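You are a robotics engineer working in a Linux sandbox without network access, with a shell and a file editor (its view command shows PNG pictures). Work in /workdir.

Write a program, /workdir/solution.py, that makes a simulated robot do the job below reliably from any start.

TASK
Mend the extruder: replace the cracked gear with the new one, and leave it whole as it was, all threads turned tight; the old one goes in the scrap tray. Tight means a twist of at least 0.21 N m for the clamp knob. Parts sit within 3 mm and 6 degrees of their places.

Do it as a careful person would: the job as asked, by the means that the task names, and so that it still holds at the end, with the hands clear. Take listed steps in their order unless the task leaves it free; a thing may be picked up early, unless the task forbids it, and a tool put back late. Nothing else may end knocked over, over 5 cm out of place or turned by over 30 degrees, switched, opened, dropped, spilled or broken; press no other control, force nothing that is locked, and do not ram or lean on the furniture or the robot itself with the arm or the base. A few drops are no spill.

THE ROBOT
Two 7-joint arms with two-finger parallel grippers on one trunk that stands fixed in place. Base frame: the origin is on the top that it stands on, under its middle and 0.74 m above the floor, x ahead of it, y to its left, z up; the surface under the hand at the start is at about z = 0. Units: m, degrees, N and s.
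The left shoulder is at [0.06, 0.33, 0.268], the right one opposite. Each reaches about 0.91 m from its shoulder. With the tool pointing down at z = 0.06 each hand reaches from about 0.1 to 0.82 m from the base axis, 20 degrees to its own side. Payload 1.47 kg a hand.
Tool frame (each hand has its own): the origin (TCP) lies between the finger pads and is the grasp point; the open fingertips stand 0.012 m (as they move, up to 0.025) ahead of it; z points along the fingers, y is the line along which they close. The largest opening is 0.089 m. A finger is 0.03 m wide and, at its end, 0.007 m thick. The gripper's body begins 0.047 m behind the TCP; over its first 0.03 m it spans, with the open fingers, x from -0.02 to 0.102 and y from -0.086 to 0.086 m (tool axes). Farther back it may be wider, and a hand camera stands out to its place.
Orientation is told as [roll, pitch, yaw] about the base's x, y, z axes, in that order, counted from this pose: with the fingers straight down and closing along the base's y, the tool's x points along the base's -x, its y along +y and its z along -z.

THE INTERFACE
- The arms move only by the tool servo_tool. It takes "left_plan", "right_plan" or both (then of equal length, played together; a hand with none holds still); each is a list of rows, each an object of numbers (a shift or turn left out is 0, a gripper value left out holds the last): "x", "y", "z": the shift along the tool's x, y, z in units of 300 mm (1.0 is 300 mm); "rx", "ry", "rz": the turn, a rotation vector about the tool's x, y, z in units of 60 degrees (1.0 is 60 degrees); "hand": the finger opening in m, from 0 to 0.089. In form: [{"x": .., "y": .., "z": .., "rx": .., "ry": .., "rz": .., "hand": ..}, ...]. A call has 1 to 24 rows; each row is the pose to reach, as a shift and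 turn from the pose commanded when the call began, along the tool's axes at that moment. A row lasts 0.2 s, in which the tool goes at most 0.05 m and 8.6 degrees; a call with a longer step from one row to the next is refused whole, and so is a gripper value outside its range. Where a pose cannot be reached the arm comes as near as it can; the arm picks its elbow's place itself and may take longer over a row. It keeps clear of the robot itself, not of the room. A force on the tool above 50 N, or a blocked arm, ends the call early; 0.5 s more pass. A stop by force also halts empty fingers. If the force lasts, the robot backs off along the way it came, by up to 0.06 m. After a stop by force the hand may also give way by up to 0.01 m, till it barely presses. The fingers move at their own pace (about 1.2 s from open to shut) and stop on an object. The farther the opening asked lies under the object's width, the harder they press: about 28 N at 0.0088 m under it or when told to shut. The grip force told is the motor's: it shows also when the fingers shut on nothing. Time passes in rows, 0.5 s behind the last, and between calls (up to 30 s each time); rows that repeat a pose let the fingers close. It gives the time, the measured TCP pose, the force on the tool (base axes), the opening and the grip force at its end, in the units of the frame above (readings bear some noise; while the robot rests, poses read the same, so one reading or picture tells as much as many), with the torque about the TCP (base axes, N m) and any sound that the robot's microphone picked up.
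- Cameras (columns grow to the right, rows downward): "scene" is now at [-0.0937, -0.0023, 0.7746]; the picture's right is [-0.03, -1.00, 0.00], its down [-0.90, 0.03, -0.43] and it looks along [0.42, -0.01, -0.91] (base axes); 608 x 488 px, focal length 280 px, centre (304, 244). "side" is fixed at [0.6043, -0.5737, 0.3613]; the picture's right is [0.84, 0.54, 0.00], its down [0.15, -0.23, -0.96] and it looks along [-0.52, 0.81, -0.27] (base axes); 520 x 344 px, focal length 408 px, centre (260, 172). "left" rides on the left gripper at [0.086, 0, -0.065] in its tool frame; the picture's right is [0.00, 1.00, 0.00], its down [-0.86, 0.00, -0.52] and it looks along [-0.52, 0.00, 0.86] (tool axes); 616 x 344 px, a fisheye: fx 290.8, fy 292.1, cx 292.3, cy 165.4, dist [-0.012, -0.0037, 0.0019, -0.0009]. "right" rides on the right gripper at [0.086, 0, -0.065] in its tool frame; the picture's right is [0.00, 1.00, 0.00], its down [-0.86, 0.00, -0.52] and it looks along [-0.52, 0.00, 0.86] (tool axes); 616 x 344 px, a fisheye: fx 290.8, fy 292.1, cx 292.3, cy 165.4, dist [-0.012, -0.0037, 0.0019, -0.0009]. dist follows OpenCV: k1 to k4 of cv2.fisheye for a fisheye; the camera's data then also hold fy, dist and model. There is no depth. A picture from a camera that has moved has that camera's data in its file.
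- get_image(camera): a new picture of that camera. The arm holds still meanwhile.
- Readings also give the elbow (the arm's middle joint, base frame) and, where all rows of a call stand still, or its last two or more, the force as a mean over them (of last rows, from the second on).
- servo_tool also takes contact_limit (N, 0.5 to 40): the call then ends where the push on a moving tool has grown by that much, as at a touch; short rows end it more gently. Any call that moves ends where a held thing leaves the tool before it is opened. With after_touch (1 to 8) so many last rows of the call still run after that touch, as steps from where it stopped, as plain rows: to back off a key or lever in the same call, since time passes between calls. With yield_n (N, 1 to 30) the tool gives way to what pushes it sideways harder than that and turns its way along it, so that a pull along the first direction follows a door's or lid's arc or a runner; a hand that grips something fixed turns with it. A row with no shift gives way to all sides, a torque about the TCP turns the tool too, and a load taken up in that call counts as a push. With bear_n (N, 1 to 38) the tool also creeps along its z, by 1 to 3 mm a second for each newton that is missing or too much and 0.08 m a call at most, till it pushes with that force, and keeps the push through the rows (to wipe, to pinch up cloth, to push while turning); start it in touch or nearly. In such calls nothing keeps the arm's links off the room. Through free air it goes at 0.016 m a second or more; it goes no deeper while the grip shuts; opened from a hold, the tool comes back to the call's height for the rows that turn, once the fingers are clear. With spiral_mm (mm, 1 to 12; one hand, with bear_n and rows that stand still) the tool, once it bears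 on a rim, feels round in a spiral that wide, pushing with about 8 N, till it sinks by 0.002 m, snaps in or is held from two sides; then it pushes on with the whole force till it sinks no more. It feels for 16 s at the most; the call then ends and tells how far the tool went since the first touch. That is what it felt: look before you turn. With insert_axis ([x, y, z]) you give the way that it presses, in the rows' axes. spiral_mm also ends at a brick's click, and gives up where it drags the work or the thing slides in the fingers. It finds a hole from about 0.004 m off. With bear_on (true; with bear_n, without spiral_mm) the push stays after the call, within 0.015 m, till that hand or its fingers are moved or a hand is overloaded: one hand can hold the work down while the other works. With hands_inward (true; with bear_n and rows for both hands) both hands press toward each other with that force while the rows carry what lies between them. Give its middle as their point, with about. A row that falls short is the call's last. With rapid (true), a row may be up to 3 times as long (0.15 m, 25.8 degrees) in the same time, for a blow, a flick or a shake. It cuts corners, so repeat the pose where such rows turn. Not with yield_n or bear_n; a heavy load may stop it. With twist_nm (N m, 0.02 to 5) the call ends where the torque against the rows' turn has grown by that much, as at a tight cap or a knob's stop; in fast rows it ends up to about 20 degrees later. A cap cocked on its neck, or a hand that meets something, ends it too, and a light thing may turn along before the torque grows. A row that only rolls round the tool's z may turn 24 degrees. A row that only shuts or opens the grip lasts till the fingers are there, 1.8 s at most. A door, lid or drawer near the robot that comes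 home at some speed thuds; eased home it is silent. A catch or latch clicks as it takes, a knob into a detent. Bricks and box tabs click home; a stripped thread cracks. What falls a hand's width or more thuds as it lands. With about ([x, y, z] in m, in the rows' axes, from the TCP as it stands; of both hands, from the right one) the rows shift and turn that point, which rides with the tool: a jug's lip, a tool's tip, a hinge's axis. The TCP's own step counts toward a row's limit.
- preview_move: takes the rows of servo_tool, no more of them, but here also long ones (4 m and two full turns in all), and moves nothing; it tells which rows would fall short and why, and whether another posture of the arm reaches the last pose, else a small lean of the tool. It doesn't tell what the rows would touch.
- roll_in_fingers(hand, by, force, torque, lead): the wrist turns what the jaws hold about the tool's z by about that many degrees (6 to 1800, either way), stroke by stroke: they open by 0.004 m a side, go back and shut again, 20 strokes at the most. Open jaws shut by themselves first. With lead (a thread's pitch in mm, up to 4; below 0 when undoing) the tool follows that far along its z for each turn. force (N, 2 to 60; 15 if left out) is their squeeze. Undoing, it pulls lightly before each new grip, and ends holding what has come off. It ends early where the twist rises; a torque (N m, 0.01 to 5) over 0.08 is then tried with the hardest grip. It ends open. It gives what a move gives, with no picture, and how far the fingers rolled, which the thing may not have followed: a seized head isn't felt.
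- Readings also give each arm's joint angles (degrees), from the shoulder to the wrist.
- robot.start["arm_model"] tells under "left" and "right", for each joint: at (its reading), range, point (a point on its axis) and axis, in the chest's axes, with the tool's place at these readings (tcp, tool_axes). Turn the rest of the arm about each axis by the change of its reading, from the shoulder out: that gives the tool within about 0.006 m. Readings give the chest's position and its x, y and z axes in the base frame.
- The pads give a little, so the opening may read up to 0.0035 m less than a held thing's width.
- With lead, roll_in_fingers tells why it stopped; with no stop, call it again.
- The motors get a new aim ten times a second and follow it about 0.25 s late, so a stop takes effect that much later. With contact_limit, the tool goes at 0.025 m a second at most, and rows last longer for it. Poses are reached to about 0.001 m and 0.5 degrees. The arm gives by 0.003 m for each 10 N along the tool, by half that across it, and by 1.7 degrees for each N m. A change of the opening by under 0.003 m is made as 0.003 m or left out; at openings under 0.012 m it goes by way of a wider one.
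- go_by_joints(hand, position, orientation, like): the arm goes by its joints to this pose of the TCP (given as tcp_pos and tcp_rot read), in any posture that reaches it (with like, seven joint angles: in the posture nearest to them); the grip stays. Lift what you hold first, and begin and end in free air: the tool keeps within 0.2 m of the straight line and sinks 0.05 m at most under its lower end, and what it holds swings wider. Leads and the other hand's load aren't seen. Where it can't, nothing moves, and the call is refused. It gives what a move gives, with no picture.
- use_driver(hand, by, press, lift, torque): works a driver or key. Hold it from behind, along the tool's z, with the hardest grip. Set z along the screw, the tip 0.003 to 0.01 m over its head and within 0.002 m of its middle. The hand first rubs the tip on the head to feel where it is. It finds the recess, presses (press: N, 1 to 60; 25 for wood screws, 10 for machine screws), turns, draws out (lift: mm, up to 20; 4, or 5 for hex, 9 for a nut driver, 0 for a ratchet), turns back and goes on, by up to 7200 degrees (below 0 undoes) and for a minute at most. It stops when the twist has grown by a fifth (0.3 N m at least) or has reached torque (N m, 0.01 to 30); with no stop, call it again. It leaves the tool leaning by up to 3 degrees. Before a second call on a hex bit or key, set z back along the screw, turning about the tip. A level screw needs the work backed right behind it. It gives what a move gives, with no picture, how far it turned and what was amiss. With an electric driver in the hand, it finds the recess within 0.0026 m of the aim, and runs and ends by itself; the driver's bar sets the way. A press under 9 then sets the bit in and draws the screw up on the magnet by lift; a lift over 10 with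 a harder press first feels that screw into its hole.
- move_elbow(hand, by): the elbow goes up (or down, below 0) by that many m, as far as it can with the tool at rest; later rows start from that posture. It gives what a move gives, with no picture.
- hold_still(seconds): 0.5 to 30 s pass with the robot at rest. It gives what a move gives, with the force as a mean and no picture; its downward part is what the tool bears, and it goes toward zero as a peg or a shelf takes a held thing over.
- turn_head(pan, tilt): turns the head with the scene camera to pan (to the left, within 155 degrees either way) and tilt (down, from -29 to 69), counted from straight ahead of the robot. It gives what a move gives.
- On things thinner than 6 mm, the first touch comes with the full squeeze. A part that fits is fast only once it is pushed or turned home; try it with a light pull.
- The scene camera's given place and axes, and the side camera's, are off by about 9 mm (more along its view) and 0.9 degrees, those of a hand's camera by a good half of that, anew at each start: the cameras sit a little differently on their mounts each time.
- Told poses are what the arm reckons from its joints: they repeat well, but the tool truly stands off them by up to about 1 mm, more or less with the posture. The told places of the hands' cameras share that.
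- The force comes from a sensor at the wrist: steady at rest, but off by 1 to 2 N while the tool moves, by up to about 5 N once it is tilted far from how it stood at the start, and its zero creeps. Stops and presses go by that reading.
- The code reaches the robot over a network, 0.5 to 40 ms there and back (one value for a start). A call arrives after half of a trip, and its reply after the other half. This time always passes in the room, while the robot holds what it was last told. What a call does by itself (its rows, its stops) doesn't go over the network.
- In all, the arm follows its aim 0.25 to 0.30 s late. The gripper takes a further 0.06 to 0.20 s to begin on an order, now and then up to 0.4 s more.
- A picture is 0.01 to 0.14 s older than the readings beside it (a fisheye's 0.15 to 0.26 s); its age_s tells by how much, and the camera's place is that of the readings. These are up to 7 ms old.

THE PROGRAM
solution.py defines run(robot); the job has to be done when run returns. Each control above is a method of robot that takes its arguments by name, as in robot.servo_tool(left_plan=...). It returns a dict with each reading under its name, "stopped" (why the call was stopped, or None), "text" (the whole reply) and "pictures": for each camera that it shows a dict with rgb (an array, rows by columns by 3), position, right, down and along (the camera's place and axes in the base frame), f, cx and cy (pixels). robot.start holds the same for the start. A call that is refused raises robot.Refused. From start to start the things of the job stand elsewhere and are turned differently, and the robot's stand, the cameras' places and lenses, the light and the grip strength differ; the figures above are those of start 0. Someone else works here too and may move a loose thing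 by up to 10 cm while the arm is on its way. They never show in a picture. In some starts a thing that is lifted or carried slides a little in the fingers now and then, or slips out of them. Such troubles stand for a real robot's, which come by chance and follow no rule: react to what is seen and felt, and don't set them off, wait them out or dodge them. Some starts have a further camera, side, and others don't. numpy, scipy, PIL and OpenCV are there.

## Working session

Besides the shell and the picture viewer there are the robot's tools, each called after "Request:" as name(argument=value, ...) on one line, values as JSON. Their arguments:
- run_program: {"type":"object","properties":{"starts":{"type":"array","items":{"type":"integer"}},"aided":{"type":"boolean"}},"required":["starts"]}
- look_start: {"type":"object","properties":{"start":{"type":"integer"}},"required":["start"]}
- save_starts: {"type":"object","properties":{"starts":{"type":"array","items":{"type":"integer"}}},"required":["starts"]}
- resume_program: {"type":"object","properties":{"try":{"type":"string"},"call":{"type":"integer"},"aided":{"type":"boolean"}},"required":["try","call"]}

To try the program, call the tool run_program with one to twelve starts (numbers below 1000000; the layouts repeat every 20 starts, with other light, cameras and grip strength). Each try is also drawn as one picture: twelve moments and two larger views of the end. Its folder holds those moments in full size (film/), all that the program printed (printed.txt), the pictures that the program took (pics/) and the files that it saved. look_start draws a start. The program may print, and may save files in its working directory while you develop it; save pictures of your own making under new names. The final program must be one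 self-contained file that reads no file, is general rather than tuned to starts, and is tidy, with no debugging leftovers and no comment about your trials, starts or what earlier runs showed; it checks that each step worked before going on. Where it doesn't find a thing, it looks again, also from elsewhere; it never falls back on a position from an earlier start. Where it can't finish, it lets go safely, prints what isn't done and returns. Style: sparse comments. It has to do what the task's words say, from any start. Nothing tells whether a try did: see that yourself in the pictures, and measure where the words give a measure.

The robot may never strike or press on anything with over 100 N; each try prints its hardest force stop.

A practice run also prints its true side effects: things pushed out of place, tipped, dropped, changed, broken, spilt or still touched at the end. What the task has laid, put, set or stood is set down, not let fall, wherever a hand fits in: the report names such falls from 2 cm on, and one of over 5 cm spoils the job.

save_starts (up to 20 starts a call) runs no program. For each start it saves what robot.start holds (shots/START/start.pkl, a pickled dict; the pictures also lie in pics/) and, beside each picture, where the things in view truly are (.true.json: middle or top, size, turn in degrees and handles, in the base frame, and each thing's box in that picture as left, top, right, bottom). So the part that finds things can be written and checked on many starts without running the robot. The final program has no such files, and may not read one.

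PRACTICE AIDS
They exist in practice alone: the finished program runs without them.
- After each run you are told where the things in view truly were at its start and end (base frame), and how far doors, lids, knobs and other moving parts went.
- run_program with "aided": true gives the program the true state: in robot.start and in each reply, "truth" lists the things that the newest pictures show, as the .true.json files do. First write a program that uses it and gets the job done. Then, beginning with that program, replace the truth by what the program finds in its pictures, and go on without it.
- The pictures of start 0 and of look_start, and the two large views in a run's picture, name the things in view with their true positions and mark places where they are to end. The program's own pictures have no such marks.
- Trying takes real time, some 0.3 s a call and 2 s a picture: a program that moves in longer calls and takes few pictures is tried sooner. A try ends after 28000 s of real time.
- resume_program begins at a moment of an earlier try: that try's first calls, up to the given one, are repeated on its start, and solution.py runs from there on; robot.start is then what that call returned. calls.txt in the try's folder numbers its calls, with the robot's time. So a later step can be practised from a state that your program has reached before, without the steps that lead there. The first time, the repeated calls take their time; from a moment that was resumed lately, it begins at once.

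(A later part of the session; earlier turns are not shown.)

```bash
cd /workdir && cat p2.py
```

```text
# ---------------------------------------------------------------- arms

class Link:
    """Calls the robot and keeps its latest readings."""

    def __init__(self, robot):
        self.robot, self.readings = robot, dict(robot.start)

    def __call__(self, control, **arguments):
        try:
            reply = getattr(self.robot, control)(**arguments)
        except self.robot.Refused as refusal:
            raise Hitch(f"{control} was refused: {refusal}")
        self.readings.update(reply)
        return reply


class Arm:
    """Moves one hand in the base frame. Its yaw is unwrapped, so that it follows the wrist's last joint."""

    def __init__(self, link, side):
        self.link, self.side = link, side
        self.sign = 1 if side == "left" else -1
        self.shoulder = np.array([0.06, 0.33 * self.sign, 0.268])
        self.mount = None
        self.parked = False
        self.part = self.held = None
        self.adopt_readings()

    def read(self, name):
        return self.link.readings[f"{self.side}_{name}"]

    @property
    def tool(self):
        roll, pitch, yaw = self.read("tcp_rot")
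        return Pose(np.array(self.read("tcp_pos")), tool_axes(yaw, pitch, roll))

    @property
    def at(self):
        return self.aim.at

    def adopt_readings(self):
        self.aim = self.tool
        _, self.pitch, yaw = self.read("tcp_rot")
        wound = self.mid_yaw(self.at) + self.sign * self.read("joint angles")[6]
        self.yaw = wound + wrap(yaw - wound)

    def mid_yaw(self, point):
        return bearing(point - self.shoulder) + 180 * self.sign

    def unwrapped(self, yaw, point):
        return self.mid_yaw(point) + wrap(yaw - self.mid_yaw(point))

    def yaws(self, point, step=10):
        return self.mid_yaw(point) + np.arange(-WRIST_SWING, WRIST_SWING + 1, step)

    def slack(self, *points):
        """How far inside this arm's reach the points lie."""
        return min(min(r - REACH[0], REACH[1] - r) for r in (apart(p, self.shoulder) for p in points))

    def play(self, poses, yaw, pitch, **guards):
        """Runs through the poses; False if a guard ended the move early."""
        for first in range(0, len(poses), 24):
            rows = []
            for pose in poses[first:first + 24]:
                step = self.aim.inverse().carrying(pose)
                values = [*step.at / 0.3, *Rotation.from_matrix(step.axes).as_rotvec(degrees=True) / 60]
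                rows.append(dict(zip(("x", "y", "z", "rx", "ry", "rz"), map(float, values))))
            reply = self.link("servo_tool", **{f"{self.side}_plan": rows}, **guards)
            self.aim, self.yaw, self.pitch = pose, yaw, pitch
            short = any("out of reach" in key for key in reply)
            if reply["stopped"] or short or "bear_n" in guards:
                self.adopt_readings()
            elif np.linalg.norm(self.read("force")) < 2.5:
                # Rows count from the commanded pose, which isn't told; this keeps the reckoning from drifting.
                lag = self.aim.inverse().carrying(self.tool)
                self.aim = self.aim.moved(0.3 * np.r_[lag.at, Rotation.from_matrix(lag.axes).as_rotvec(degrees=True)])
            self.check_hold()
            if short or reply["stopped"] and not guards:
                raise Hitch(reply["stopped"] or "a pose was out of reach")
            if reply["stopped"]:
                return False
        return True

    def move(self, to=None, yaw=None, pitch=0.0, step=0.045, **guards):
        to = self.at if to is None else to
        yaw = self.yaw if yaw is None else yaw
        count = 1 + int(max(np.linalg.norm(to - self.at) / step, np.hypot(yaw - self.yaw, pitch - self.pitch) / 7.5))
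        start, goal = np.r_[self.at, self.yaw, self.pitch], np.r_[to, yaw, pitch]
        poses = [Pose(s[:3], tool_axes(*s[3:])) for s in np.linspace(start, goal, count + 1)[1:]]
        return self.play(poses, yaw, pitch, **guards)

    def feel(self, to, force=3.0):
        """Goes slowly and stops at a touch; True if there was none."""
        return self.move(to, pitch=self.pitch, step=0.005, contact_limit=force)

    def roll(self, by, rise=0.0, pace=22.0, **guards):
        """Turns the hand about its own axis, anticlockwise as seen from above."""
        shares = np.linspace(0, 1, 2 + int(abs(by) / pace))[1:]
        poses = [self.aim.moved(np.array([0, 0, -rise, 0, 0, -by]) * share) for share in shares]
        return self.play(poses, self.yaw + by, self.pitch, **guards)

    def posture(self, point, yaw):
        """Joint angles that keep the arm in one upright plane."""
        upper, fore = 0.2977, 0.3512
        out, height = apart(point, self.shoulder) - 0.076, point[2] - 0.021
        span = np.hypot(out, height)
        at_shoulder, at_elbow = np.degrees(np.arccos(np.clip(
            [(upper ** 2 + span ** 2 - fore ** 2) / (2 * upper * span),
             (upper ** 2 + fore ** 2 - span ** 2) / (2 * upper * fore)], -1, 1)))
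        shoulder, elbow = np.degrees(np.arctan2(out, height)) - at_shoulder - 10.2, 202.9 - at_elbow
        return [-self.sign * bearing(point - self.shoulder), shoulder, 0, elbow, 0, 180 - elbow - shoulder,
                self.sign * (yaw - self.mid_yaw(point))]

    def rise(self, z=TRAVEL):
        if self.at[2] < z - 0.005:
            self.move(level(self.at, z), pitch=self.pitch)

    def travel(self, to, yaw):
        """Goes up, across by the joints, and down to the pose."""
        self.rise()
        above, yaw = level(to, max(to[2], TRAVEL)), self.unwrapped(yaw, to)
        reply = self.link("go_by_joints", hand=self.side, position=above.tolist(),
                          orientation=[0.0, 0.0, float(wrap(yaw))], like=list(map(float, self.posture(above, yaw))))
        self.parked = False
        self.adopt_readings()
        if reply["stopped"]:
            raise Hitch(reply["stopped"])
        self.aim, self.yaw, self.pitch = Pose(above, tool_axes(yaw)), yaw, 0.0
        if to[2] < TRAVEL:
            self.move(to)

    def park(self):
        if not self.parked:
            self.rise(0.3)
            self.travel(np.array([0.42, 0.33 * self.sign, 0.56]), 90 * self.sign)
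            self.parked = True

    def fingers(self, opening):
        self.part = self.held = None
        if abs(opening - self.read("opening")) > 0.002:
            self.link("servo_tool", **{f"{self.side}_plan": [{"hand": float(opening)}]})

    def grip(self, part, pose):
        self.fingers(0.0)
        if abs(self.read("opening") - part.width) > 0.0025:
            raise Hitch(f"the fingers did not close on the {part.name}")
        self.part, self.held = part, self.tool.inverse().carrying(pose)

    def check_hold(self):
        if self.part and self.read("opening") < self.part.width - 0.004:
            name, self.part = self.part.name, None
            raise Hitch(f"the {name} left the fingers")

    def look(self):
        self.link("hold_still", seconds=0.5)
        self.check_hold()
        picture = self.link("get_image", camera=self.side)["pictures"][self.side]
        return View(picture, np.zeros(6) if self.mount is None else self.mount)


def hand_clearance(points, at, axes, opening):
    """The distance of the points from the hand and from the way it comes along its axis."""
    x, y, z = ((points - at) @ axes).T
    boxes = [(-0.015, 0.015, opening / 2 + 0.012, 0.025), (-0.02, 0.02, opening / 2 + 0.042, -0.005),
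             (-0.02, 0.102, 0.086, -0.047), (-0.047, 0.11, 0.07, -0.077)]
    return min(np.max([back - x, x - front, abs(y) - side, z - tip], 0).min() for back, front, side, tip in boxes)


# ---------------------------------------------------------------- the job

class Job:
    def __init__(self, robot):
        self.link = Link(robot)
        self.arms = [Arm(self.link, side) for side in ("left", "right")]
        self.arm = self.main = self.arms[0]
        self.where, self.seat = {}, {}
        self.stud = None
        self.fixed = ROBOT

    # ------------------------------------------------------------ room

    def obstacles(self, but=None):
        loose = [pose.point(part.points) for part, pose in self.where.items() if part is not but and part is not TRAY]
        if TRAY in self.where:
            walls = (abs(TRAY.points[:, :2]) > np.array(TRAY.half) - MM).any(1)
            loose.append(self.where[TRAY].point(TRAY.points[walls]))
        return np.vstack([self.fixed, *loose])

    def nearby(self, at, but):
        points = self.obstacles(but)
        return np.vstack([points[np.linalg.norm(points[:, :2] - at[:2], axis=1) < 0.2], -UP])

    def roomiest(self, part, at, yaws, wish):
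        """Of these yaws the one that leaves the hand most room, and that room."""
        points = self.nearby(at, part)
        rooms = [min(hand_clearance(points, at, tool_axes(yaw), part.width + 0.02), 0.03) for yaw in yaws]
        return max(zip(yaws, rooms), key=lambda choice: choice[1] - 3e-5 * abs(choice[0] - wish))

    def use_arm_for(self, *points):
        arm = max(self.arms, key=lambda a: a.slack(*points) + (a is self.main and a.slack(*points) > 0))
        if arm.slack(points[0]) < -0.02:
            raise Hitch("no arm reaches there")
        if arm is not self.arm:
            self.arm.park()
        self.arm = arm
        return arm

    def on_stud(self, part, pose):
        hole = pose.point([-GUARD_OFFSET if part is GUARD else 0, 0, 0])
        return apart(hole, self.stud.at) < 0.004 and pose.at[2] > DECK - 0.004 and pose.lean < 15

    def seated(self, part, pose):
        return np.linalg.norm(pose.at - self.seat[part].at) < 0.0025 and pose.lean < 5

    # ------------------------------------------------------------ looking

    def overview(self, pan=0.0):
        for arm in self.arms:
            arm.park()
        self.link("turn_head", pan=pan, tilt=69.0)
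        self.link("hold_still", seconds=0.5)
        return View(self.link("get_image", camera="scene")["pictures"]["scene"])

    def survey(self):
        """Finds the extruder, the tray and the new gear with the head camera, and picks the arm."""
        for pan in (0.0, 35.0, -35.0):
            view = self.overview(pan)
            knobs, trays = view.sightings(KNOB, KNOB_SEAT), view.sightings(TRAY, 0.0)
            found = [knob for guard, _ in view.sightings(GUARD, GUARD_SEAT) for knob, _ in knobs
                     if apart(knob, guard) < 0.04]
            if found and trays:
                break
        else:
            raise Hitch("the extruder and the tray were not both found")
        self.where = {KNOB: Pose(found[0], np.eye(3)),
                      TRAY: Pose(trays[0][0], turned(view.long_way(trays[0][1], TRAY_RIM)))}
        for at, _ in view.sightings(NEW_GEAR, 0.0)[:1]:
            self.where[NEW_GEAR] = Pose(at, np.eye(3))
        others = clutter(view)
        for part, pose in self.where.items():
            others = others[np.linalg.norm(others[:, :2] - pose.at[:2], axis=1) > (0.14 if part is KNOB else
                                                                                   part.radius + 0.03)]
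        self.fixed = np.vstack([ROBOT, others])
        places = [pose.at for pose in self.where.values()]
        self.arm = self.main = max(self.arms, key=lambda arm: arm.slack(*places))

    def circle(self, arm, at):
        """Views of a place from four sides and heights, for calibrating the hand's camera."""
        views = []
        for turn, aside, z in ((120, 0.0, 0.19), (40, 0.04, 0.15), (-40, -0.04, 0.175), (-120, 0.0, 0.145)):
            yaw = arm.mid_yaw(at) + turn
            (arm.move if views else arm.travel)(level(at + tool_axes(yaw)[:, 1] * aside, z), yaw)
            views.append(arm.look())
        return views

    def measure_extruder(self):
        """Calibrates the hand's camera on the knob and the guard, which also places the stud."""
        arm = self.arm
        arm.mount = None
        views = self.circle(arm, self.where[KNOB].at)
        mount, knob = rough_mount(views, KNOB, self.where[KNOB].at)
        guards = [(at, blob) for at, blob in views[0].sightings(GUARD, GUARD_SEAT) if apart(at, knob) < 0.04]
        if not guards:
            raise Hitch("there is no guard under the knob")
        towards_pin = bearing(guards[0][0] - knob)
        axes = turned(towards_pin + wrap(views[0].long_way(guards[0][1], GUARD_SEAT) - towards_pin, 180))
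        things = [(KNOB, Pose(knob, axes), spread(2, 2)),
                  (GUARD, Pose(level(knob + axes[:, 0] * GUARD_OFFSET, GUARD_SEAT), axes), spread(2, 2, yaw=3))]
        (knob, guard), shares, mount = fit(views, things, mount)
        if min(shares) < 0.4:
            raise Hitch("the extruder's outline did not fit")
        arm.mount = mount
        self.stud = Pose(level(knob.at, 0.0), guard.axes)
        gear = Pose(level(knob.at, DECK), guard.axes)
        self.seat = {KNOB: knob, GUARD: guard, OLD_GEAR: gear, NEW_GEAR: gear}
        self.where.update({KNOB: knob, GUARD: guard, OLD_GEAR: gear})
        self.fixed = np.vstack([self.fixed, self.stud.point(EXTRUDER)])

    def places_to_look(self, part):
        if part in self.where:
            yield self.where[part].at
        for pan in (0.0, 30.0, -30.0):
            for at, _ in self.overview(pan).sightings(part, 0.0)[:2]:
                yield at
        for angle in range(0, 360, 60):
            yield self.stud.at + turned(angle)[:, 0] * 0.13

    def locate(self, part, *then):
        """Measures a part's pose from two sides; the arm is chosen to reach the further places too."""
        for place in self.places_to_look(part):
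            for _ in range(3):
                if max(arm.slack(place) for arm in self.arms) < -0.02:
                    break
                pose, place = self.inspect(part, place, then)
                if pose:
                    self.where[part] = pose
                    return pose
                if place is None:
                    break
        raise GiveUp(f"the {part.name} was not found")

    def inspect(self, part, place, then):
        """The part's pose if it lies about here, else a better place to look at, if there is one."""
        arm = self.use_arm_for(place, *then)
        arm.rise()
        arm.fingers(WIDE_OPEN)
        if arm.mount is None:
            arm.mount = rough_mount(self.circle(arm, place), part, level(place, 0.0))[0]
        above = level(place, max(HOVER, place[2] + 0.075))
        facing, _ = self.roomiest(part, level(place, place[2] + part.grip), arm.yaws(place)[4:-4], arm.yaw)
        views = []
        for yaw in sorted((facing - 45, facing + 45), key=lambda y: abs(y - arm.yaw)):
            if views:
                arm.roll(yaw - arm.yaw)
            else:
                arm.travel(above, yaw)
            views.append(arm.look())
        for rough in triangulate(views, part)[:3]:
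            if apart(rough.at, place) > 0.05:
                return None, rough.at
            pose, share = best_fit(views, part, [rough], spread(3, 3, 3, 10, 10, 0 if part is KNOB else 5))
            if share > 0.4:
                return (stud_hole_first(views, pose) if part is GUARD else pose), None
        seen = [at for view in views for at, _ in view.sightings(part, 0.0) if apart(at, place) > 0.02]
        return None, seen[0] if seen else None

    def knob_height(self, expected):
        starts = [Pose(level(self.stud.at, expected + dz), np.eye(3)) for dz in (0, -0.003, 0.003)]
        pose, share = best_fit([self.arm.look()], KNOB, starts, spread(0.2, 0.2, 3))
        if share < 0.4:
            raise Hitch("the knob is not on the stud")
        self.where[KNOB] = pose
        return pose.at[2]

    def measure_hold(self):
        """Finds where the part now sits in the fingers; if it slides, then mostly along them."""
        arm, part = self.arm, self.arm.part
        view = arm.look()
        expected = arm.tool.carrying(arm.held)
        starts = [expected.moved(spread(z=-slide)) for slide in (0, 3, 6, 9)]
        leeway = spread(0.5, 0.5, 3, 1, 1, 5 * (part is not KNOB)) if part.round else spread(2, 0.5, 3, 0.5, 5, 0.5)
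        pose, share = best_fit([view], part, starts, leeway)
        if share < 0.15:
            raise Hitch(f"the {part.name} sits badly in the fingers")
        arm.held = arm.tool.inverse().carrying(pose)

    # ------------------------------------------------------------ handling

    def pick(self, part, pose):
        arm = self.arm
        at = pose.at + UP * part.grip
        yaws = arm.yaws(at) if part.round else [arm.unwrapped(pose.yaw + turn, at) for turn in (0, 180)]
        yaw, room = self.roomiest(part, at, yaws, arm.mid_yaw(self.stud.at))
        arm.travel(level(at, HOVER), yaw)
        arm.fingers(part.width + 0.018)
        if room > 0.008:
            arm.move(at + UP * 0.035)
        elif not arm.feel(at + UP * 0.035):
            raise Hitch(f"something is in the way to the {part.name}")
        (pose,), (share,), _ = fit([arm.look()], [(part, pose, spread(2, 2, 0.3, yaw=0 if part is KNOB else 2))])
        if share < 0.35:
            raise Hitch(f"the {part.name} is no longer where it was")
        self.where[part] = pose
        at = pose.at + UP * part.grip
        arm.move(at + UP * 0.03, yaw if part.round else yaw + wrap(pose.yaw - yaw, 180))
        if not arm.feel(at, force=5) and arm.at[2] > at[2] + 0.003:
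            raise Hitch(f"the fingers met something over the {part.name}")
        arm.grip(part, pose)
        if self.on_stud(part, pose) and not arm.feel(level(at, STUD_TOP + part.grip + 0.002), force=30):
            raise Hitch(f"the {part.name} did not come off")

    def hand_for(self, place, yaw):
        """Where the hand has to be, at this yaw, for the held part to be at the place."""
        return place - tool_axes(yaw) @ self.arm.held.at

    def carry(self, place, yaw):
        self.arm.rise(CARRY + self.arm.part.grip)
        self.arm.move(self.hand_for(level(place, CARRY), yaw), yaw)
        self.where[self.arm.part] = Pose(level(place, 0.0), self.arm.tool.carrying(self.arm.held).axes)

    def easy_yaw(self, place):
        """The hand's yaw, turned only as far as the wrist needs at this place."""
        mid = self.arm.mid_yaw(place)
        return float(np.clip(self.arm.yaw, mid - WRIST_SWING + TOOTH, mid + WRIST_SWING - TOOTH))

    def let_go(self):
        self.where[self.arm.part] = self.arm.tool.carrying(self.arm.held)
        self.arm.fingers(self.arm.part.width + 0.018)

    def set_down(self, place):
        arm = self.arm
        goal = self.hand_for(place, arm.yaw)
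        arm.move(goal + UP * 0.04)
        arm.feel(goal - UP * 0.003)
        if arm.at[2] > goal[2] + 0.014:
            self.fixed = np.vstack([self.fixed, level(place, 0.03)])
            raise Hitch("the place to set down was not free")
        self.let_go()

    def free_spot(self):
        """A place on the table near the extruder with room for the held part and the hand, and a yaw for it."""
        arm, part = self.arm, self.arm.part
        points = self.obstacles(part)
        others = [pose.at for other, pose in self.where.items() if other is not part and pose.at[2] < 0.03]
        best = None
        for radius, angle in product((0.11, 0.13, 0.16, 0.2), range(0, 360, 15)):
            place = self.stud.point([0.02, 0, 0]) + turned(angle)[:, 0] * radius
            free = np.linalg.norm(points[:, :2] - place[:2], axis=1).min() - part.radius
            if free < 0.02 or arm.slack(place) < 0.04 or place[0] < 0.16:
                continue
            yaws = [yaw for yaw in self.easy_yaw(place) + np.arange(-90, 91, 30)
                    if abs(yaw - arm.mid_yaw(place)) <= WRIST_SWING]
            yaw, room = self.roomiest(part, place + UP * part.grip, yaws, arm.yaw)
            elbow_room = min([apart(place, other) for other in others] + [0.13])
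            merit = 4 * room + elbow_room - 0.5 * radius - 3e-4 * abs(yaw - arm.yaw)
            if room > 0.01 and (best is None or merit > best[0]):
                best = merit, place, yaw
        if best is None:
            raise GiveUp("there is no free place on the table")
        return best[1:]

    def lay_aside(self):
        place, yaw = self.free_spot()
        self.carry(place, yaw)
        self.set_down(place)

    def into_tray(self):
        arm = self.arm
        for _ in range(3):
            place = self.where[TRAY].at
            if arm.slack(place) < -0.02:
                break
            self.carry(place, self.roomiest(OLD_GEAR, place + UP * OLD_GEAR.grip, arm.yaws(place), arm.yaw)[0])
            arm.move(arm.at + UP * 0.03)
            view = arm.look()
            seen = view.sightings(TRAY, 0.0)
            if not seen:
                break
            rough = Pose(seen[0][0], turned(view.long_way(seen[0][1], TRAY_RIM)))
            self.where[TRAY] = fit([view], [(TRAY, rough, spread(5, 5, yaw=5))])[0][0]
            if apart(self.where[TRAY].at, place) < 0.03:
                place = level(self.where[TRAY].at, TRAY_FLOOR)
                arm.move(self.hand_for(level(place, 0.07), arm.yaw))
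                return self.set_down(place)
        self.lay_aside()
        self.locate(TRAY)

    def in_tray(self, part, pose):
        x, y, z = self.where[TRAY].inverse().point(pose.at)
        return abs(x) < TRAY.half[0] - 0.015 and abs(y) < TRAY.half[1] - 0.015 and z < 0.02

    def onto_stud(self):
        """Lowers the held part over the stud, and feels it home if it catches on the way."""
        arm, part = self.arm, self.arm.part
        seat = self.seat[part]
        place = level(seat.at, KNOB_LOOSE) if part is KNOB else seat.at

        def aligned_yaw():
            turn = seat.yaw - Pose(np.zeros(3), tool_axes(arm.yaw)).carrying(arm.held).yaw
            if part is GUARD:
                return arm.unwrapped(arm.yaw + turn, place)
            return self.easy_yaw(place) + (0 if part is KNOB else wrap(turn + arm.yaw - self.easy_yaw(place), TOOTH))

        self.carry(place, aligned_yaw())
        self.measure_hold()
        goal = self.hand_for(place, aligned_yaw())
        arm.move(level(goal, goal[2] - place[2] + STUD_TOP + 0.005), aligned_yaw())
        arm.feel(goal - UP * 0.003)
        sway = 0 if part is KNOB else 1.5 if part is GUARD else TOOTH / 2
        for search in ("yield", "sway", "spiral", "yield", "sway", "spiral"):
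            if arm.at[2] < goal[2] + (0.0012 if part is KNOB else 0.003):
                break
            turns = np.sin(np.linspace(0, 2 * np.pi, 17)) * sway if search == "sway" else np.zeros(6)
            guards = {"yield": {"yield_n": 1}, "sway": {}, "spiral": {"spiral_mm": 3}}[search]
            arm.play([arm.aim.moved(spread(yaw=turn)) for turn in turns], arm.yaw, arm.pitch, bear_n=6, **guards)
        else:
            if arm.at[2] > goal[2] + 0.005:
                raise Hitch(f"the {part.name} did not go on")
        if part is KNOB:
            self.start_thread()
        self.let_go()

    # ------------------------------------------------------------ the thread

    def start_thread(self):
        """Turns the held knob about its own axis while bearing on it."""
        arm = self.arm
        centre = arm.aim.point(arm.held.at)
        for end in (arm.mid_yaw(centre) + 50, arm.mid_yaw(centre) - WRIST_SWING):
            yaws = np.linspace(arm.yaw, end, 2 + int(abs(end - arm.yaw) / 7.8))[1:]
            arm.play([Pose(level(self.hand_for(centre, yaw), arm.at[2]), tool_axes(yaw)) for yaw in yaws],
                     end, 0.0, bear_n=4)

    def take_knob(self, z, side):
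        """Turns the open hand to one end of the wrist's swing and grips the knob; returns the knob's height."""
        arm = self.arm
        yaw = arm.mid_yaw(self.stud.at) + side * WRIST_SWING
        if apart(arm.at, self.stud.at) > 0.005 or arm.at[2] > z + KNOB.grip + 0.01:
            arm.travel(level(self.stud.at, z + KNOB.grip + 0.025), yaw)
            arm.fingers(KNOB.width + 0.014)
        else:
            arm.fingers(KNOB.width + 0.014)
            arm.roll(yaw - arm.yaw)
        z = self.knob_height(z)
        if not arm.feel(level(self.stud.at, z + KNOB.grip), force=8):
            raise Hitch("the fingers met something over the knob")
        arm.grip(KNOB, self.where[KNOB])
        return z

    def unscrew(self, z):
        """Ends with the knob off the stud and in the fingers."""
        arm, stroke = self.arm, 2 * WRIST_SWING
        for _ in range(20):
            z = self.take_knob(z, -1)
            arm.roll(stroke, PITCH * stroke / 360)
            z += PITCH * stroke / 360
            if z > KNOB_LOOSE - 0.002 and arm.feel(arm.at + UP * 0.006, force=4):
                return
        raise GiveUp("the knob does not come off")

    def screw_down(self, z):
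        arm, stroke = self.arm, 2 * WRIST_SWING
        for _ in range(20):
            z = self.take_knob(z, 1)
            if z > KNOB_LOOSE - 0.001:
                arm.move(arm.at - UP * MM)
            free = arm.roll(-stroke, -PITCH * stroke / 360, pace=12, twist_nm=0.12)
            if not free and z < KNOB_SEAT + 0.002:
                return
            z -= PITCH * stroke / 360 * free
        raise GiveUp("the knob does not go down")

    def tighten(self):
        arm = self.arm
        for _ in range(3):
            self.take_knob(KNOB_SEAT, 0.3)
            arm.part = None
            reply = self.link("roll_in_fingers", hand=arm.side, by=90, force=30, lead=PITCH / MM, torque=TORQUE)
            arm.adopt_readings()
            if "torque" in (reply["stopped"] or ""):
                return
        raise GiveUp("the knob did not take the torque")

    # ------------------------------------------------------------ steps

    def recover(self):
        """Frees the hand after a hitch without letting anything fall."""
        arm = self.arm
        self.link("hold_still", seconds=1.0)
        arm.adopt_readings()
        if arm.part and arm.read("opening") > arm.part.width - 0.004:
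            pose = arm.tool.carrying(arm.held)
            if arm.part is KNOB and self.on_stud(KNOB, pose) and pose.at[2] < STUD_TOP:
                return self.let_go()
            if pose.at[2] < CARRY - 0.005 and not arm.feel(arm.at + UP * (CARRY - pose.at[2]), force=30):
                return self.let_go()
            return self.lay_aside()
        arm.fingers(max(arm.read("opening"), 0.03) + 0.01 if arm.read("opening") < 0.06 else arm.read("opening"))

    def persist(self, attempt):
        """Repeats an attempt until it reports success."""
        hitch = None
        for _ in range(TRIES):
            try:
                if hitch:
                    self.recover()
                hitch = None
                if attempt():
                    return
            except Hitch as error:
                hitch = error
                print(f"Trying again: {error}")
        raise GiveUp(str(hitch or "it did not work in several attempts"))

    def find_extruder(self):
        self.survey()
        self.measure_extruder()
        return True

    def take_off(self, part):
        pose = self.locate(part)
        if pose.at[2] < 0.02:
            return True
        if part is KNOB and self.on_stud(KNOB, pose):
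            self.unscrew(pose.at[2])
        else:
            self.pick(part, pose)
        self.lay_aside()

    def scrap_old_gear(self):
        pose = self.locate(OLD_GEAR, self.where[TRAY].at)
        if self.in_tray(OLD_GEAR, pose):
            return True
        if self.seated(OLD_GEAR, pose):
            self.seat[NEW_GEAR] = Pose(self.seat[NEW_GEAR].at, turned(pose.yaw))
        self.pick(OLD_GEAR, pose)
        self.into_tray()

    def put_on(self, part):
        pose = self.locate(part, self.stud.at)
        if self.on_stud(part, pose) if part is KNOB else self.seated(part, pose):
            return True
        self.pick(part, pose)
        self.onto_stud()

    def fasten(self):
        if self.put_on(KNOB):
            self.use_arm_for(self.stud.at)
            self.screw_down(self.where[KNOB].at[2])
            self.tighten()
            return self.seated(KNOB, self.locate(KNOB))

    def steps(self):
        return [("find the extruder", self.find_extruder),
                ("take the knob off", lambda: self.take_off(KNOB)),
                ("take the guard off", lambda: self.take_off(GUARD)),
                ("put the cracked gear in the scrap tray", self.scrap_old_gear),
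                ("fit the new gear", lambda: self.put_on(NEW_GEAR)),
                ("put the guard back", lambda: self.put_on(GUARD)),
                ("screw the knob on tight", self.fasten)]


def run(robot):
    job = Job(robot)
    steps = job.steps()
    try:
        while steps:
            job.persist(steps[0][1])
            steps.pop(0)
        print("The extruder is mended.")
    except GiveUp as why:
        print(f"Stopped: {why}. Not done: {'; '.join(name for name, _ in steps)}.")
    for _ in range(3):
        try:
            job.recover()
            job.arm.rise(0.25)
            return
        except (Hitch, GiveUp) as why:
            print(f"The hand is not clear yet: {why}")
```

```bash
cd /workdir && cat dbg.py logs.py dev.py; ls runs | tail -30
```

```text
# ======== development trace
import pickle as _pk, time as _tm, traceback as _tb
np.set_printoptions(suppress=True, linewidth=200)
_N = {KNOB: "clamp knob", GUARD: "gear guard", OLD_GEAR: "cracked gear", NEW_GEAR: "new gear", TRAY: "scrap tray"}
_LOG, _OUT, _S = [], open("trace.txt", "w"), {"truth": {}, "calls": 0}
def _say(*a):
    print("%3d %5.1f" % (_S["calls"], _S.get("clock", 0)), *a, file=_OUT, flush=True)
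_call = Link.__call__
def _c(self, control, **kw):
    r = _call(self, control, **kw); _S["calls"] += 1; _S["clock"] = self.readings["clock"]; _S["link"] = self
    if control == "get_image":
        for o in r.get("truth") or []: _S["truth"][o["name"]] = o
        arm = [a for a in _S["job"].arms if a.side == kw["camera"]]
        _LOG.append(dict(pic=r["pictures"][kw["camera"]], truth=r.get("truth"), call=_S["calls"], who=[f.name for f in _tb.extract_stack()][-5:-1],
                         mount=arm[0].mount if arm else None, read={k: v for k, v in self.readings.items() if k.startswith(kw["camera"])}))
    elif r.get("stopped") and not ({"contact_limit", "twist_nm"} & set(kw)) or "50" in (r.get("stopped") or "")[10:]: _say("STOP", control, r["stopped"][:150])
    if control == "roll_in_fingers": _say("   rolled", r.get("fingers rolled"))
    return r
Link.__call__ = _c
def _err(part, pose):
    o = _S["truth"].get(_N[part])
    s = "%s at %s yaw %.1f lean %.1f" % (part.name, (pose.at * 1000).round(1), pose.yaw, pose.lean)
    if o:
        e = (pose.point(UP * part.height / 2) - o["centre"]) * 1000
        s += " | err %s yaw %.1f tilt %s" % (e.round(1), wrap(pose.yaw - o["yaw"], 15 if part.round else 360), o["tilt"])
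    return s
_fit = fit
def fit(views, things, *a, **k):
    r = _fit(views, things, *a, **k); _S["share"] = np.round(r[1], 2); return r
_best = best_fit
def best_fit(*a):
    r = _best(*a); _S["share"] = round(r[1], 2); return r
def _wrap(cls, name, after):
    f = getattr(cls, name)
    def g(self, *a, **k):
        r = f(self, *a, **k); after(self, a, r); return r
    setattr(cls, name, g)
_wrap(Job, "__init__", lambda j, a, r: _S.update(job=j))
_wrap(Job, "measure_extruder", lambda j, a, r: _say("calib", j.arm.side, (j.arm.mount * [1e3, 1e3, 1e3, 1, 1, 1]).round(2), _S["share"], _err(KNOB, j.seat[KNOB]), _err(GUARD, j.seat[GUARD])))
_wrap(Job, "inspect", lambda j, a, r: _say("inspect", j.arm.side, _S["share"], _err(a[0], r[0]) if r[0] else ("MISS", a[0].name, a[1].round(3), r[1], _S["truth"].get(_N[a[0]]))))
_wrap(Job, "knob_height", lambda j, a, r: _say("   knob z %.1f" % (r * 1000), _S["share"], _S["truth"].get("clamp knob", {}).get("foot_top_z")))
_wrap(Job, "measure_hold", lambda j, a, r: _say("hold", (j.arm.held.at * 1000).round(1), _S["share"], _err(j.arm.part, j.arm.tool.carrying(j.arm.held))))
_wrap(Arm, "grip", lambda m, a, r: _say("grip", m.read("opening"), m.read("finger_force"), (m.held.at * 1000).round(1), "yaw %.0f" % m.yaw, _S["share"], _err(*a)) if a[0] is not KNOB or a[1].at[2] < 0.05 else 0)
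_wrap(Arm, "play", lambda m, a, r: _say("   bear ->", (m.at * 1000).round(1), m.read("force")) if m.part and len(a[0]) in (6, 17) and m.at[2] < 0.14 else 0)
_wrap(Job, "let_go", lambda j, a, r: _say("let go at", (j.arm.at * 1000).round(1)))
_hi = Hitch.__init__
def _h(self, *a): _hi(self, *a); _say("HITCH", *a, [f.name for f in _tb.extract_stack()][-6:-1])
Hitch.__init__ = _h
_run = run
def run(robot):
    try: _run(robot)
    finally: _pk.dump(_LOG, open("log.pkl", "wb"))
import pickle, glob, numpy as np, cv2
def logs(pat):
    for d in sorted(glob.glob('runs/'+pat), key=lambda s:(s.split('_')[0], int(s.split('start')[1]))):
        try: yield d.split('/')[-1], pickle.load(open(d+'/log.pkl','rb'))
        except FileNotFoundError: pass
def pic(r): return r['pictures'][r['side']]
def grid(ims, nc, path='v/a.png'):
    ims=list(ims)
    while len(ims)%nc: ims.append(ims[0]*0)
    cv2.imwrite(path, np.vstack([np.hstack(ims[i:i+nc]) for i in range(0,len(ims),nc)])[:,:,::-1])
def crop(view, uv, half, s, pts=(), cols=((0,255,255),(255,0,255),(255,255,0)), gain=1.0):
    M=np.array([[s,0,-(uv[0]-half)*s],[0,s,-(uv[1]-half)*s]],float)
    im=cv2.warpAffine((255*(view.rgb/255)**(1/gain)).astype(np.uint8),M,(int(2*half*s),)*2,flags=cv2.INTER_CUBIC)
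    for P,c in zip(pts,cols):
        for p in np.asarray(P).reshape(-1,2):
            q=M@[*p,1]; cv2.circle(im,(int(round(q[0])),int(round(q[1]))),1,c,-1)
    return im
def ring(c,r,z,n=60):
    a=np.linspace(0,2*np.pi,n,endpoint=False); return np.column_stack([c[0]+r*np.cos(a),c[1]+r*np.sin(a),np.full(n,z)])
import numpy as np, cv2, json
def load(path):
    c = json.load(open(path.replace('.png', '.json')))
    c = {k: (np.array(v) if isinstance(v, list) else v) for k, v in c.items()}
    c['rgb'] = cv2.imread(path)[:, :, ::-1].copy()
    return c
def project(c, P):
    d = np.asarray(P, float) - c['position']
    x, y, z = d @ c['right'], d @ c['down'], d @ c['along']
    if c.get('model') == 'fisheye':
        r = np.hypot(x, y) + 1e-12; t = np.arctan2(r, z); k = c['dist']
        s = t * (1 + k[0]*t**2 + k[1]*t**4 + k[2]*t**6 + k[3]*t**8) / r
        return np.stack([c['f']*x*s + c['cx'], c['fy']*y*s + c['cy']], -1)
    return np.stack([c['f']*x/z + c['cx'], c['f']*y/z + c['cy']], -1)
def topview(c, z, xr, yr, res):
    xs = np.arange(xr[1], xr[0], -res); ys = np.arange(yr[1], yr[0], -res)
    X, Y = np.meshgrid(xs, ys, indexing='ij')
    uv = project(c, np.stack([X, Y, np.full_like(X, z)], -1)).astype(np.float32)
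    return cv2.remap(c['rgb'], uv[..., 0], uv[..., 1], cv2.INTER_CUBIC)
015_start1
015_start11
015_start12
015_start16
015_start2
015_start3
015_start4
015_start5
015_start6
015_start7
015_start8
015_start9
016_start1
016_start10
016_start11
016_start12
016_start2
016_start3
016_start4
016_start5
016_start6
016_start7
016_start8
016_start9
017_start0
018_start0
019_start0
020_start0
020_start12
020_start7
```

```bash
cd /workdir && cat runs/020_start0/trace.txt | cut -c1-220; echo; sed -n 294,304p runs/020_start0/calls.txt | cut -c1-700
```

```text
 17  23.4 calib left [ 0.09  0.26 -7.56  0.18 -0.48 -0.66] [1.22 1.01] knob at [270.   18.8  92. ] yaw 89.8 lean 0.0 | err [-0.   0.8  0. ] yaw -0.2 tilt 0 guard at [270.   40.1  84. ] yaw 89.9 lean 0.0 | err [0.  1.1 0.
 25  30.4 inspect left 1.23 knob at [269.5  18.7  91.8] yaw -0.0 lean 2.4 | err [-0.3  0.9 -0.2] yaw -0.0 tilt 0
 31  37.6    knob z 91.6 1.24 [0.092, 0.106]
 38  48.9    knob z 92.6 1.21 [0.093, 0.107]
 45  59.7    knob z 93.5 1.21 [0.094, 0.108]
 52  70.1    knob z 94.6 1.2 [0.095, 0.109]
 59  80.5    knob z 95.3 1.21 [0.096, 0.11]
 66  90.8    knob z 96.3 1.21 [0.096, 0.11]
 74 102.2    knob z 96.9 1.21 [0.097, 0.111]
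 82 113.1    knob z 98.1 1.23 [0.098, 0.112]
 90 124.5    knob z 98.8 1.21 [0.099, 0.113]
 99 139.2 let go at [429.9  39.   27. ]
108 147.8 inspect left 1.24 knob at [430.7  40.5  -0.5] yaw 0.1 lean 6.9 | err [-0.1  0.7 -0.5] yaw -1.9 tilt 0
116 154.7 inspect left 1.3 guard at [270.2  39.9  84.1] yaw 90.0 lean 0.4 | err [0.3 0.8 0.1] yaw -180.0 tilt 0
126 165.8 grip 0.0519 27.9 [ 0.2 -0.1 23.8] yaw 90 [0.87] guard at [269.7  39.9  83.9] yaw 90.0 lean 0.4 | err [-0.3  0.9 -0.1] yaw 180.0 tilt 0
132 175.1 let go at [270.  -90.4  30.6]
141 183.6 inspect left 1.41 guard at [270.4 -90.    3.8] yaw 89.8 lean 7.4 | err [ 0.8  0.7 -0.2] yaw 179.8 tilt 4
149 190.2 inspect left 0.65 cracked gear at [269.7  19.1  61. ] yaw 6.6 lean 0.4 | err [-0.3  1.2  0.4] yaw -1.4 tilt 0
159 201.6 grip 0.0226 27.2 [ 0.1 -0.1 36. ] yaw 94 [0.77] cracked gear at [270.1  19.2  61. ] yaw 7.3 lean 0.4 | err [0.1 1.2 0.4] yaw -0.7 tilt 0
169 214.4 let go at [280.6 229.9  40.7]
178 223.2 inspect left 0.58 cracked gear at [280.7 229.5   4.9] yaw 5.9 lean 1.3 | err [-0.5  0.3  0.3] yaw -0.1 tilt 0
186 232.8 inspect left 0.91 new gear at [ 209.3 -184.4   -0. ] yaw -8.2 lean 1.4 | err [-0.5  0.7 -0.6] yaw 0.8 tilt 0
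193 240.2 HITCH the new gear is no longer where it was ['run', 'persist', '<lambda>', 'put_on', 'pick']
204 251.7 inspect left [0.] ('MISS', 'new gear', array([ 0.209, -0.184, -0.   ]), array([ 0.29323539, -0.22485183,  0.00946367]), {'name': 'new gear', 'centre': [0.299, -0.227, 0.012], 'size': [0.051, 0.051, 0.023], 'yaw
212 258.5 inspect left 0.88 new gear at [ 298.9 -226.6    1.5] yaw 3.4 lean 0.6 | err [-0.   0.3  0.9] yaw -0.6 tilt 0
222 269.5 grip 0.0226 27.7 [-0.6 -0.2 36.3] yaw 113 [0.83] new gear at [ 298.8 -226.6    1.3] yaw 3.5 lean 0.6 | err [-0.2  0.3  0.7] yaw -0.5 tilt 0
226 273.5 hold [-1.  -0.2 38.2] 0.7 new gear at [270.4  18.9 115.6] yaw 5.5 lean 0.5 | err [-0.5  0.9 -1. ] yaw -0.5 tilt 0
229 278.4    bear -> [270.4  17.5 111.6] [-1.5, 3.3, 6.6]
230 282.4    bear -> [270.2  18.  104.9] [-0.2, 3.5, 2.2]
231 285.0 STOP servo_tool stopped in row 6 (left hand): it sank and bears again, or is held from two sides; the commanded pose is now the measured one
231 285.0    bear -> [270.2  18.8  96.9] [0.0, -0.3, 1.1]
232 286.2 let go at [270.2  18.8  96.9]
241 294.8 inspect left 0.89 new gear at [270.1  19.1  60.8] yaw 6.7 lean 1.4 | err [0.4 1.1 0.2] yaw -0.3 tilt 0
249 303.3 inspect left 1.56 guard at [270.3 -90.2   4. ] yaw 89.8 lean 7.1 | err [ 0.7  0.5 -0. ] yaw 179.8 tilt 4
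259 314.3 grip 0.0519 26.9 [ 0.1 -0.2 24.2] yaw 90 [1.03] guard at [269.3 -88.5   4.2] yaw 89.8 lean 7.1 | err [-0.3  2.2  0.2] yaw 179.8 tilt 4
263 317.8 hold [ 2.2  0.7 24.7] 0.77 guard at [269.1  38.  117.8] yaw 90.3 lean 6.0 | err [-0.5  0.8 -0.2] yaw -179.7 tilt 4
266 322.0    bear -> [270.3  41.6 110. ] [-3.5, 2.2, 8.1]
267 323.6 let go at [270.3  41.6 110. ]
276 331.7 inspect left 1.37 guard at [269.9  40.2  84. ] yaw 89.9 lean 0.5 | err [-0.1  1.2 -0. ] yaw 179.9 tilt 0
284 338.5 inspect left 1.25 knob at [429.5  40.2  -0.6] yaw -0.0 lean 3.3 | err [-0.2  0.5 -0.6] yaw -2.0 tilt 0
294 348.8 grip 0.03 27.4 [ 0.  -0.7 27.5] yaw 122 [1.16] knob at [428.9  40.   -0.6] yaw -0.0 lean 3.3 | err [-0.8  0.3 -0.6] yaw -2.0 tilt 0
298 352.5 hold [ 0.   0.2 27.3] 1.16 knob at [269.3  18.2 118.3] yaw -0.3 lean 2.1 | err [-0.5  1.3 -0.7] yaw -1.3 tilt 0
300 355.2 STOP servo_tool stopped in row 2 (left hand): the force on the tool passed its limit at 50 N (the readings are from after the stop); the commanded pose is now the mea
303 364.2 let go at [269.1  18.  124.1]
312 372.9 inspect left 1.25 knob at [269.6  18.8  98.5] yaw -0.0 lean 2.4 | err [-0.2  1.  -0.5] yaw 1.0 tilt 0
318 381.1    knob z 98.3 1.22 [0.099, 0.113]
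326 397.6    knob z 97.7 1.2 [0.098, 0.112]
333 411.4    knob z 96.6 1.2 [0.097, 0.111]
340 423.6    knob z 96.1 1.17 [0.096, 0.11]
347 436.4    knob z 95.3 1.2 [0.095, 0.109]
354 451.0    knob z 94.2 1.19 [0.094, 0.108]
361 463.4    knob z 93.5 1.16 [0.093, 0.107]
368 475.7    knob z 92.3 1.15 [0.093, 0.107]
375 485.7    knob z 91.8 1.19 [0.092, 0.106]
378 501.6 STOP roll_in_fingers the twist at the wrist rose to the torque asked for
378 501.6    rolled 12.0
387 510.1 inspect left 1.24 knob at [270.1  18.7  91.4] yaw 0.0 lean 1.8 | err [-0.1  0.8 -0.6] yaw 0.0 tilt 0

294 348.8 s servo_tool
295 350.0 s servo_tool
296 351.5 s servo_tool
297 352.5 s hold_still
298 352.5 s get_image
299 354.2 s servo_tool
300 355.2 s servo_tool
301 357.3 s servo_tool
302 362.7 s servo_tool
303 364.2 s servo_tool
304 365.2 s servo_tool
```

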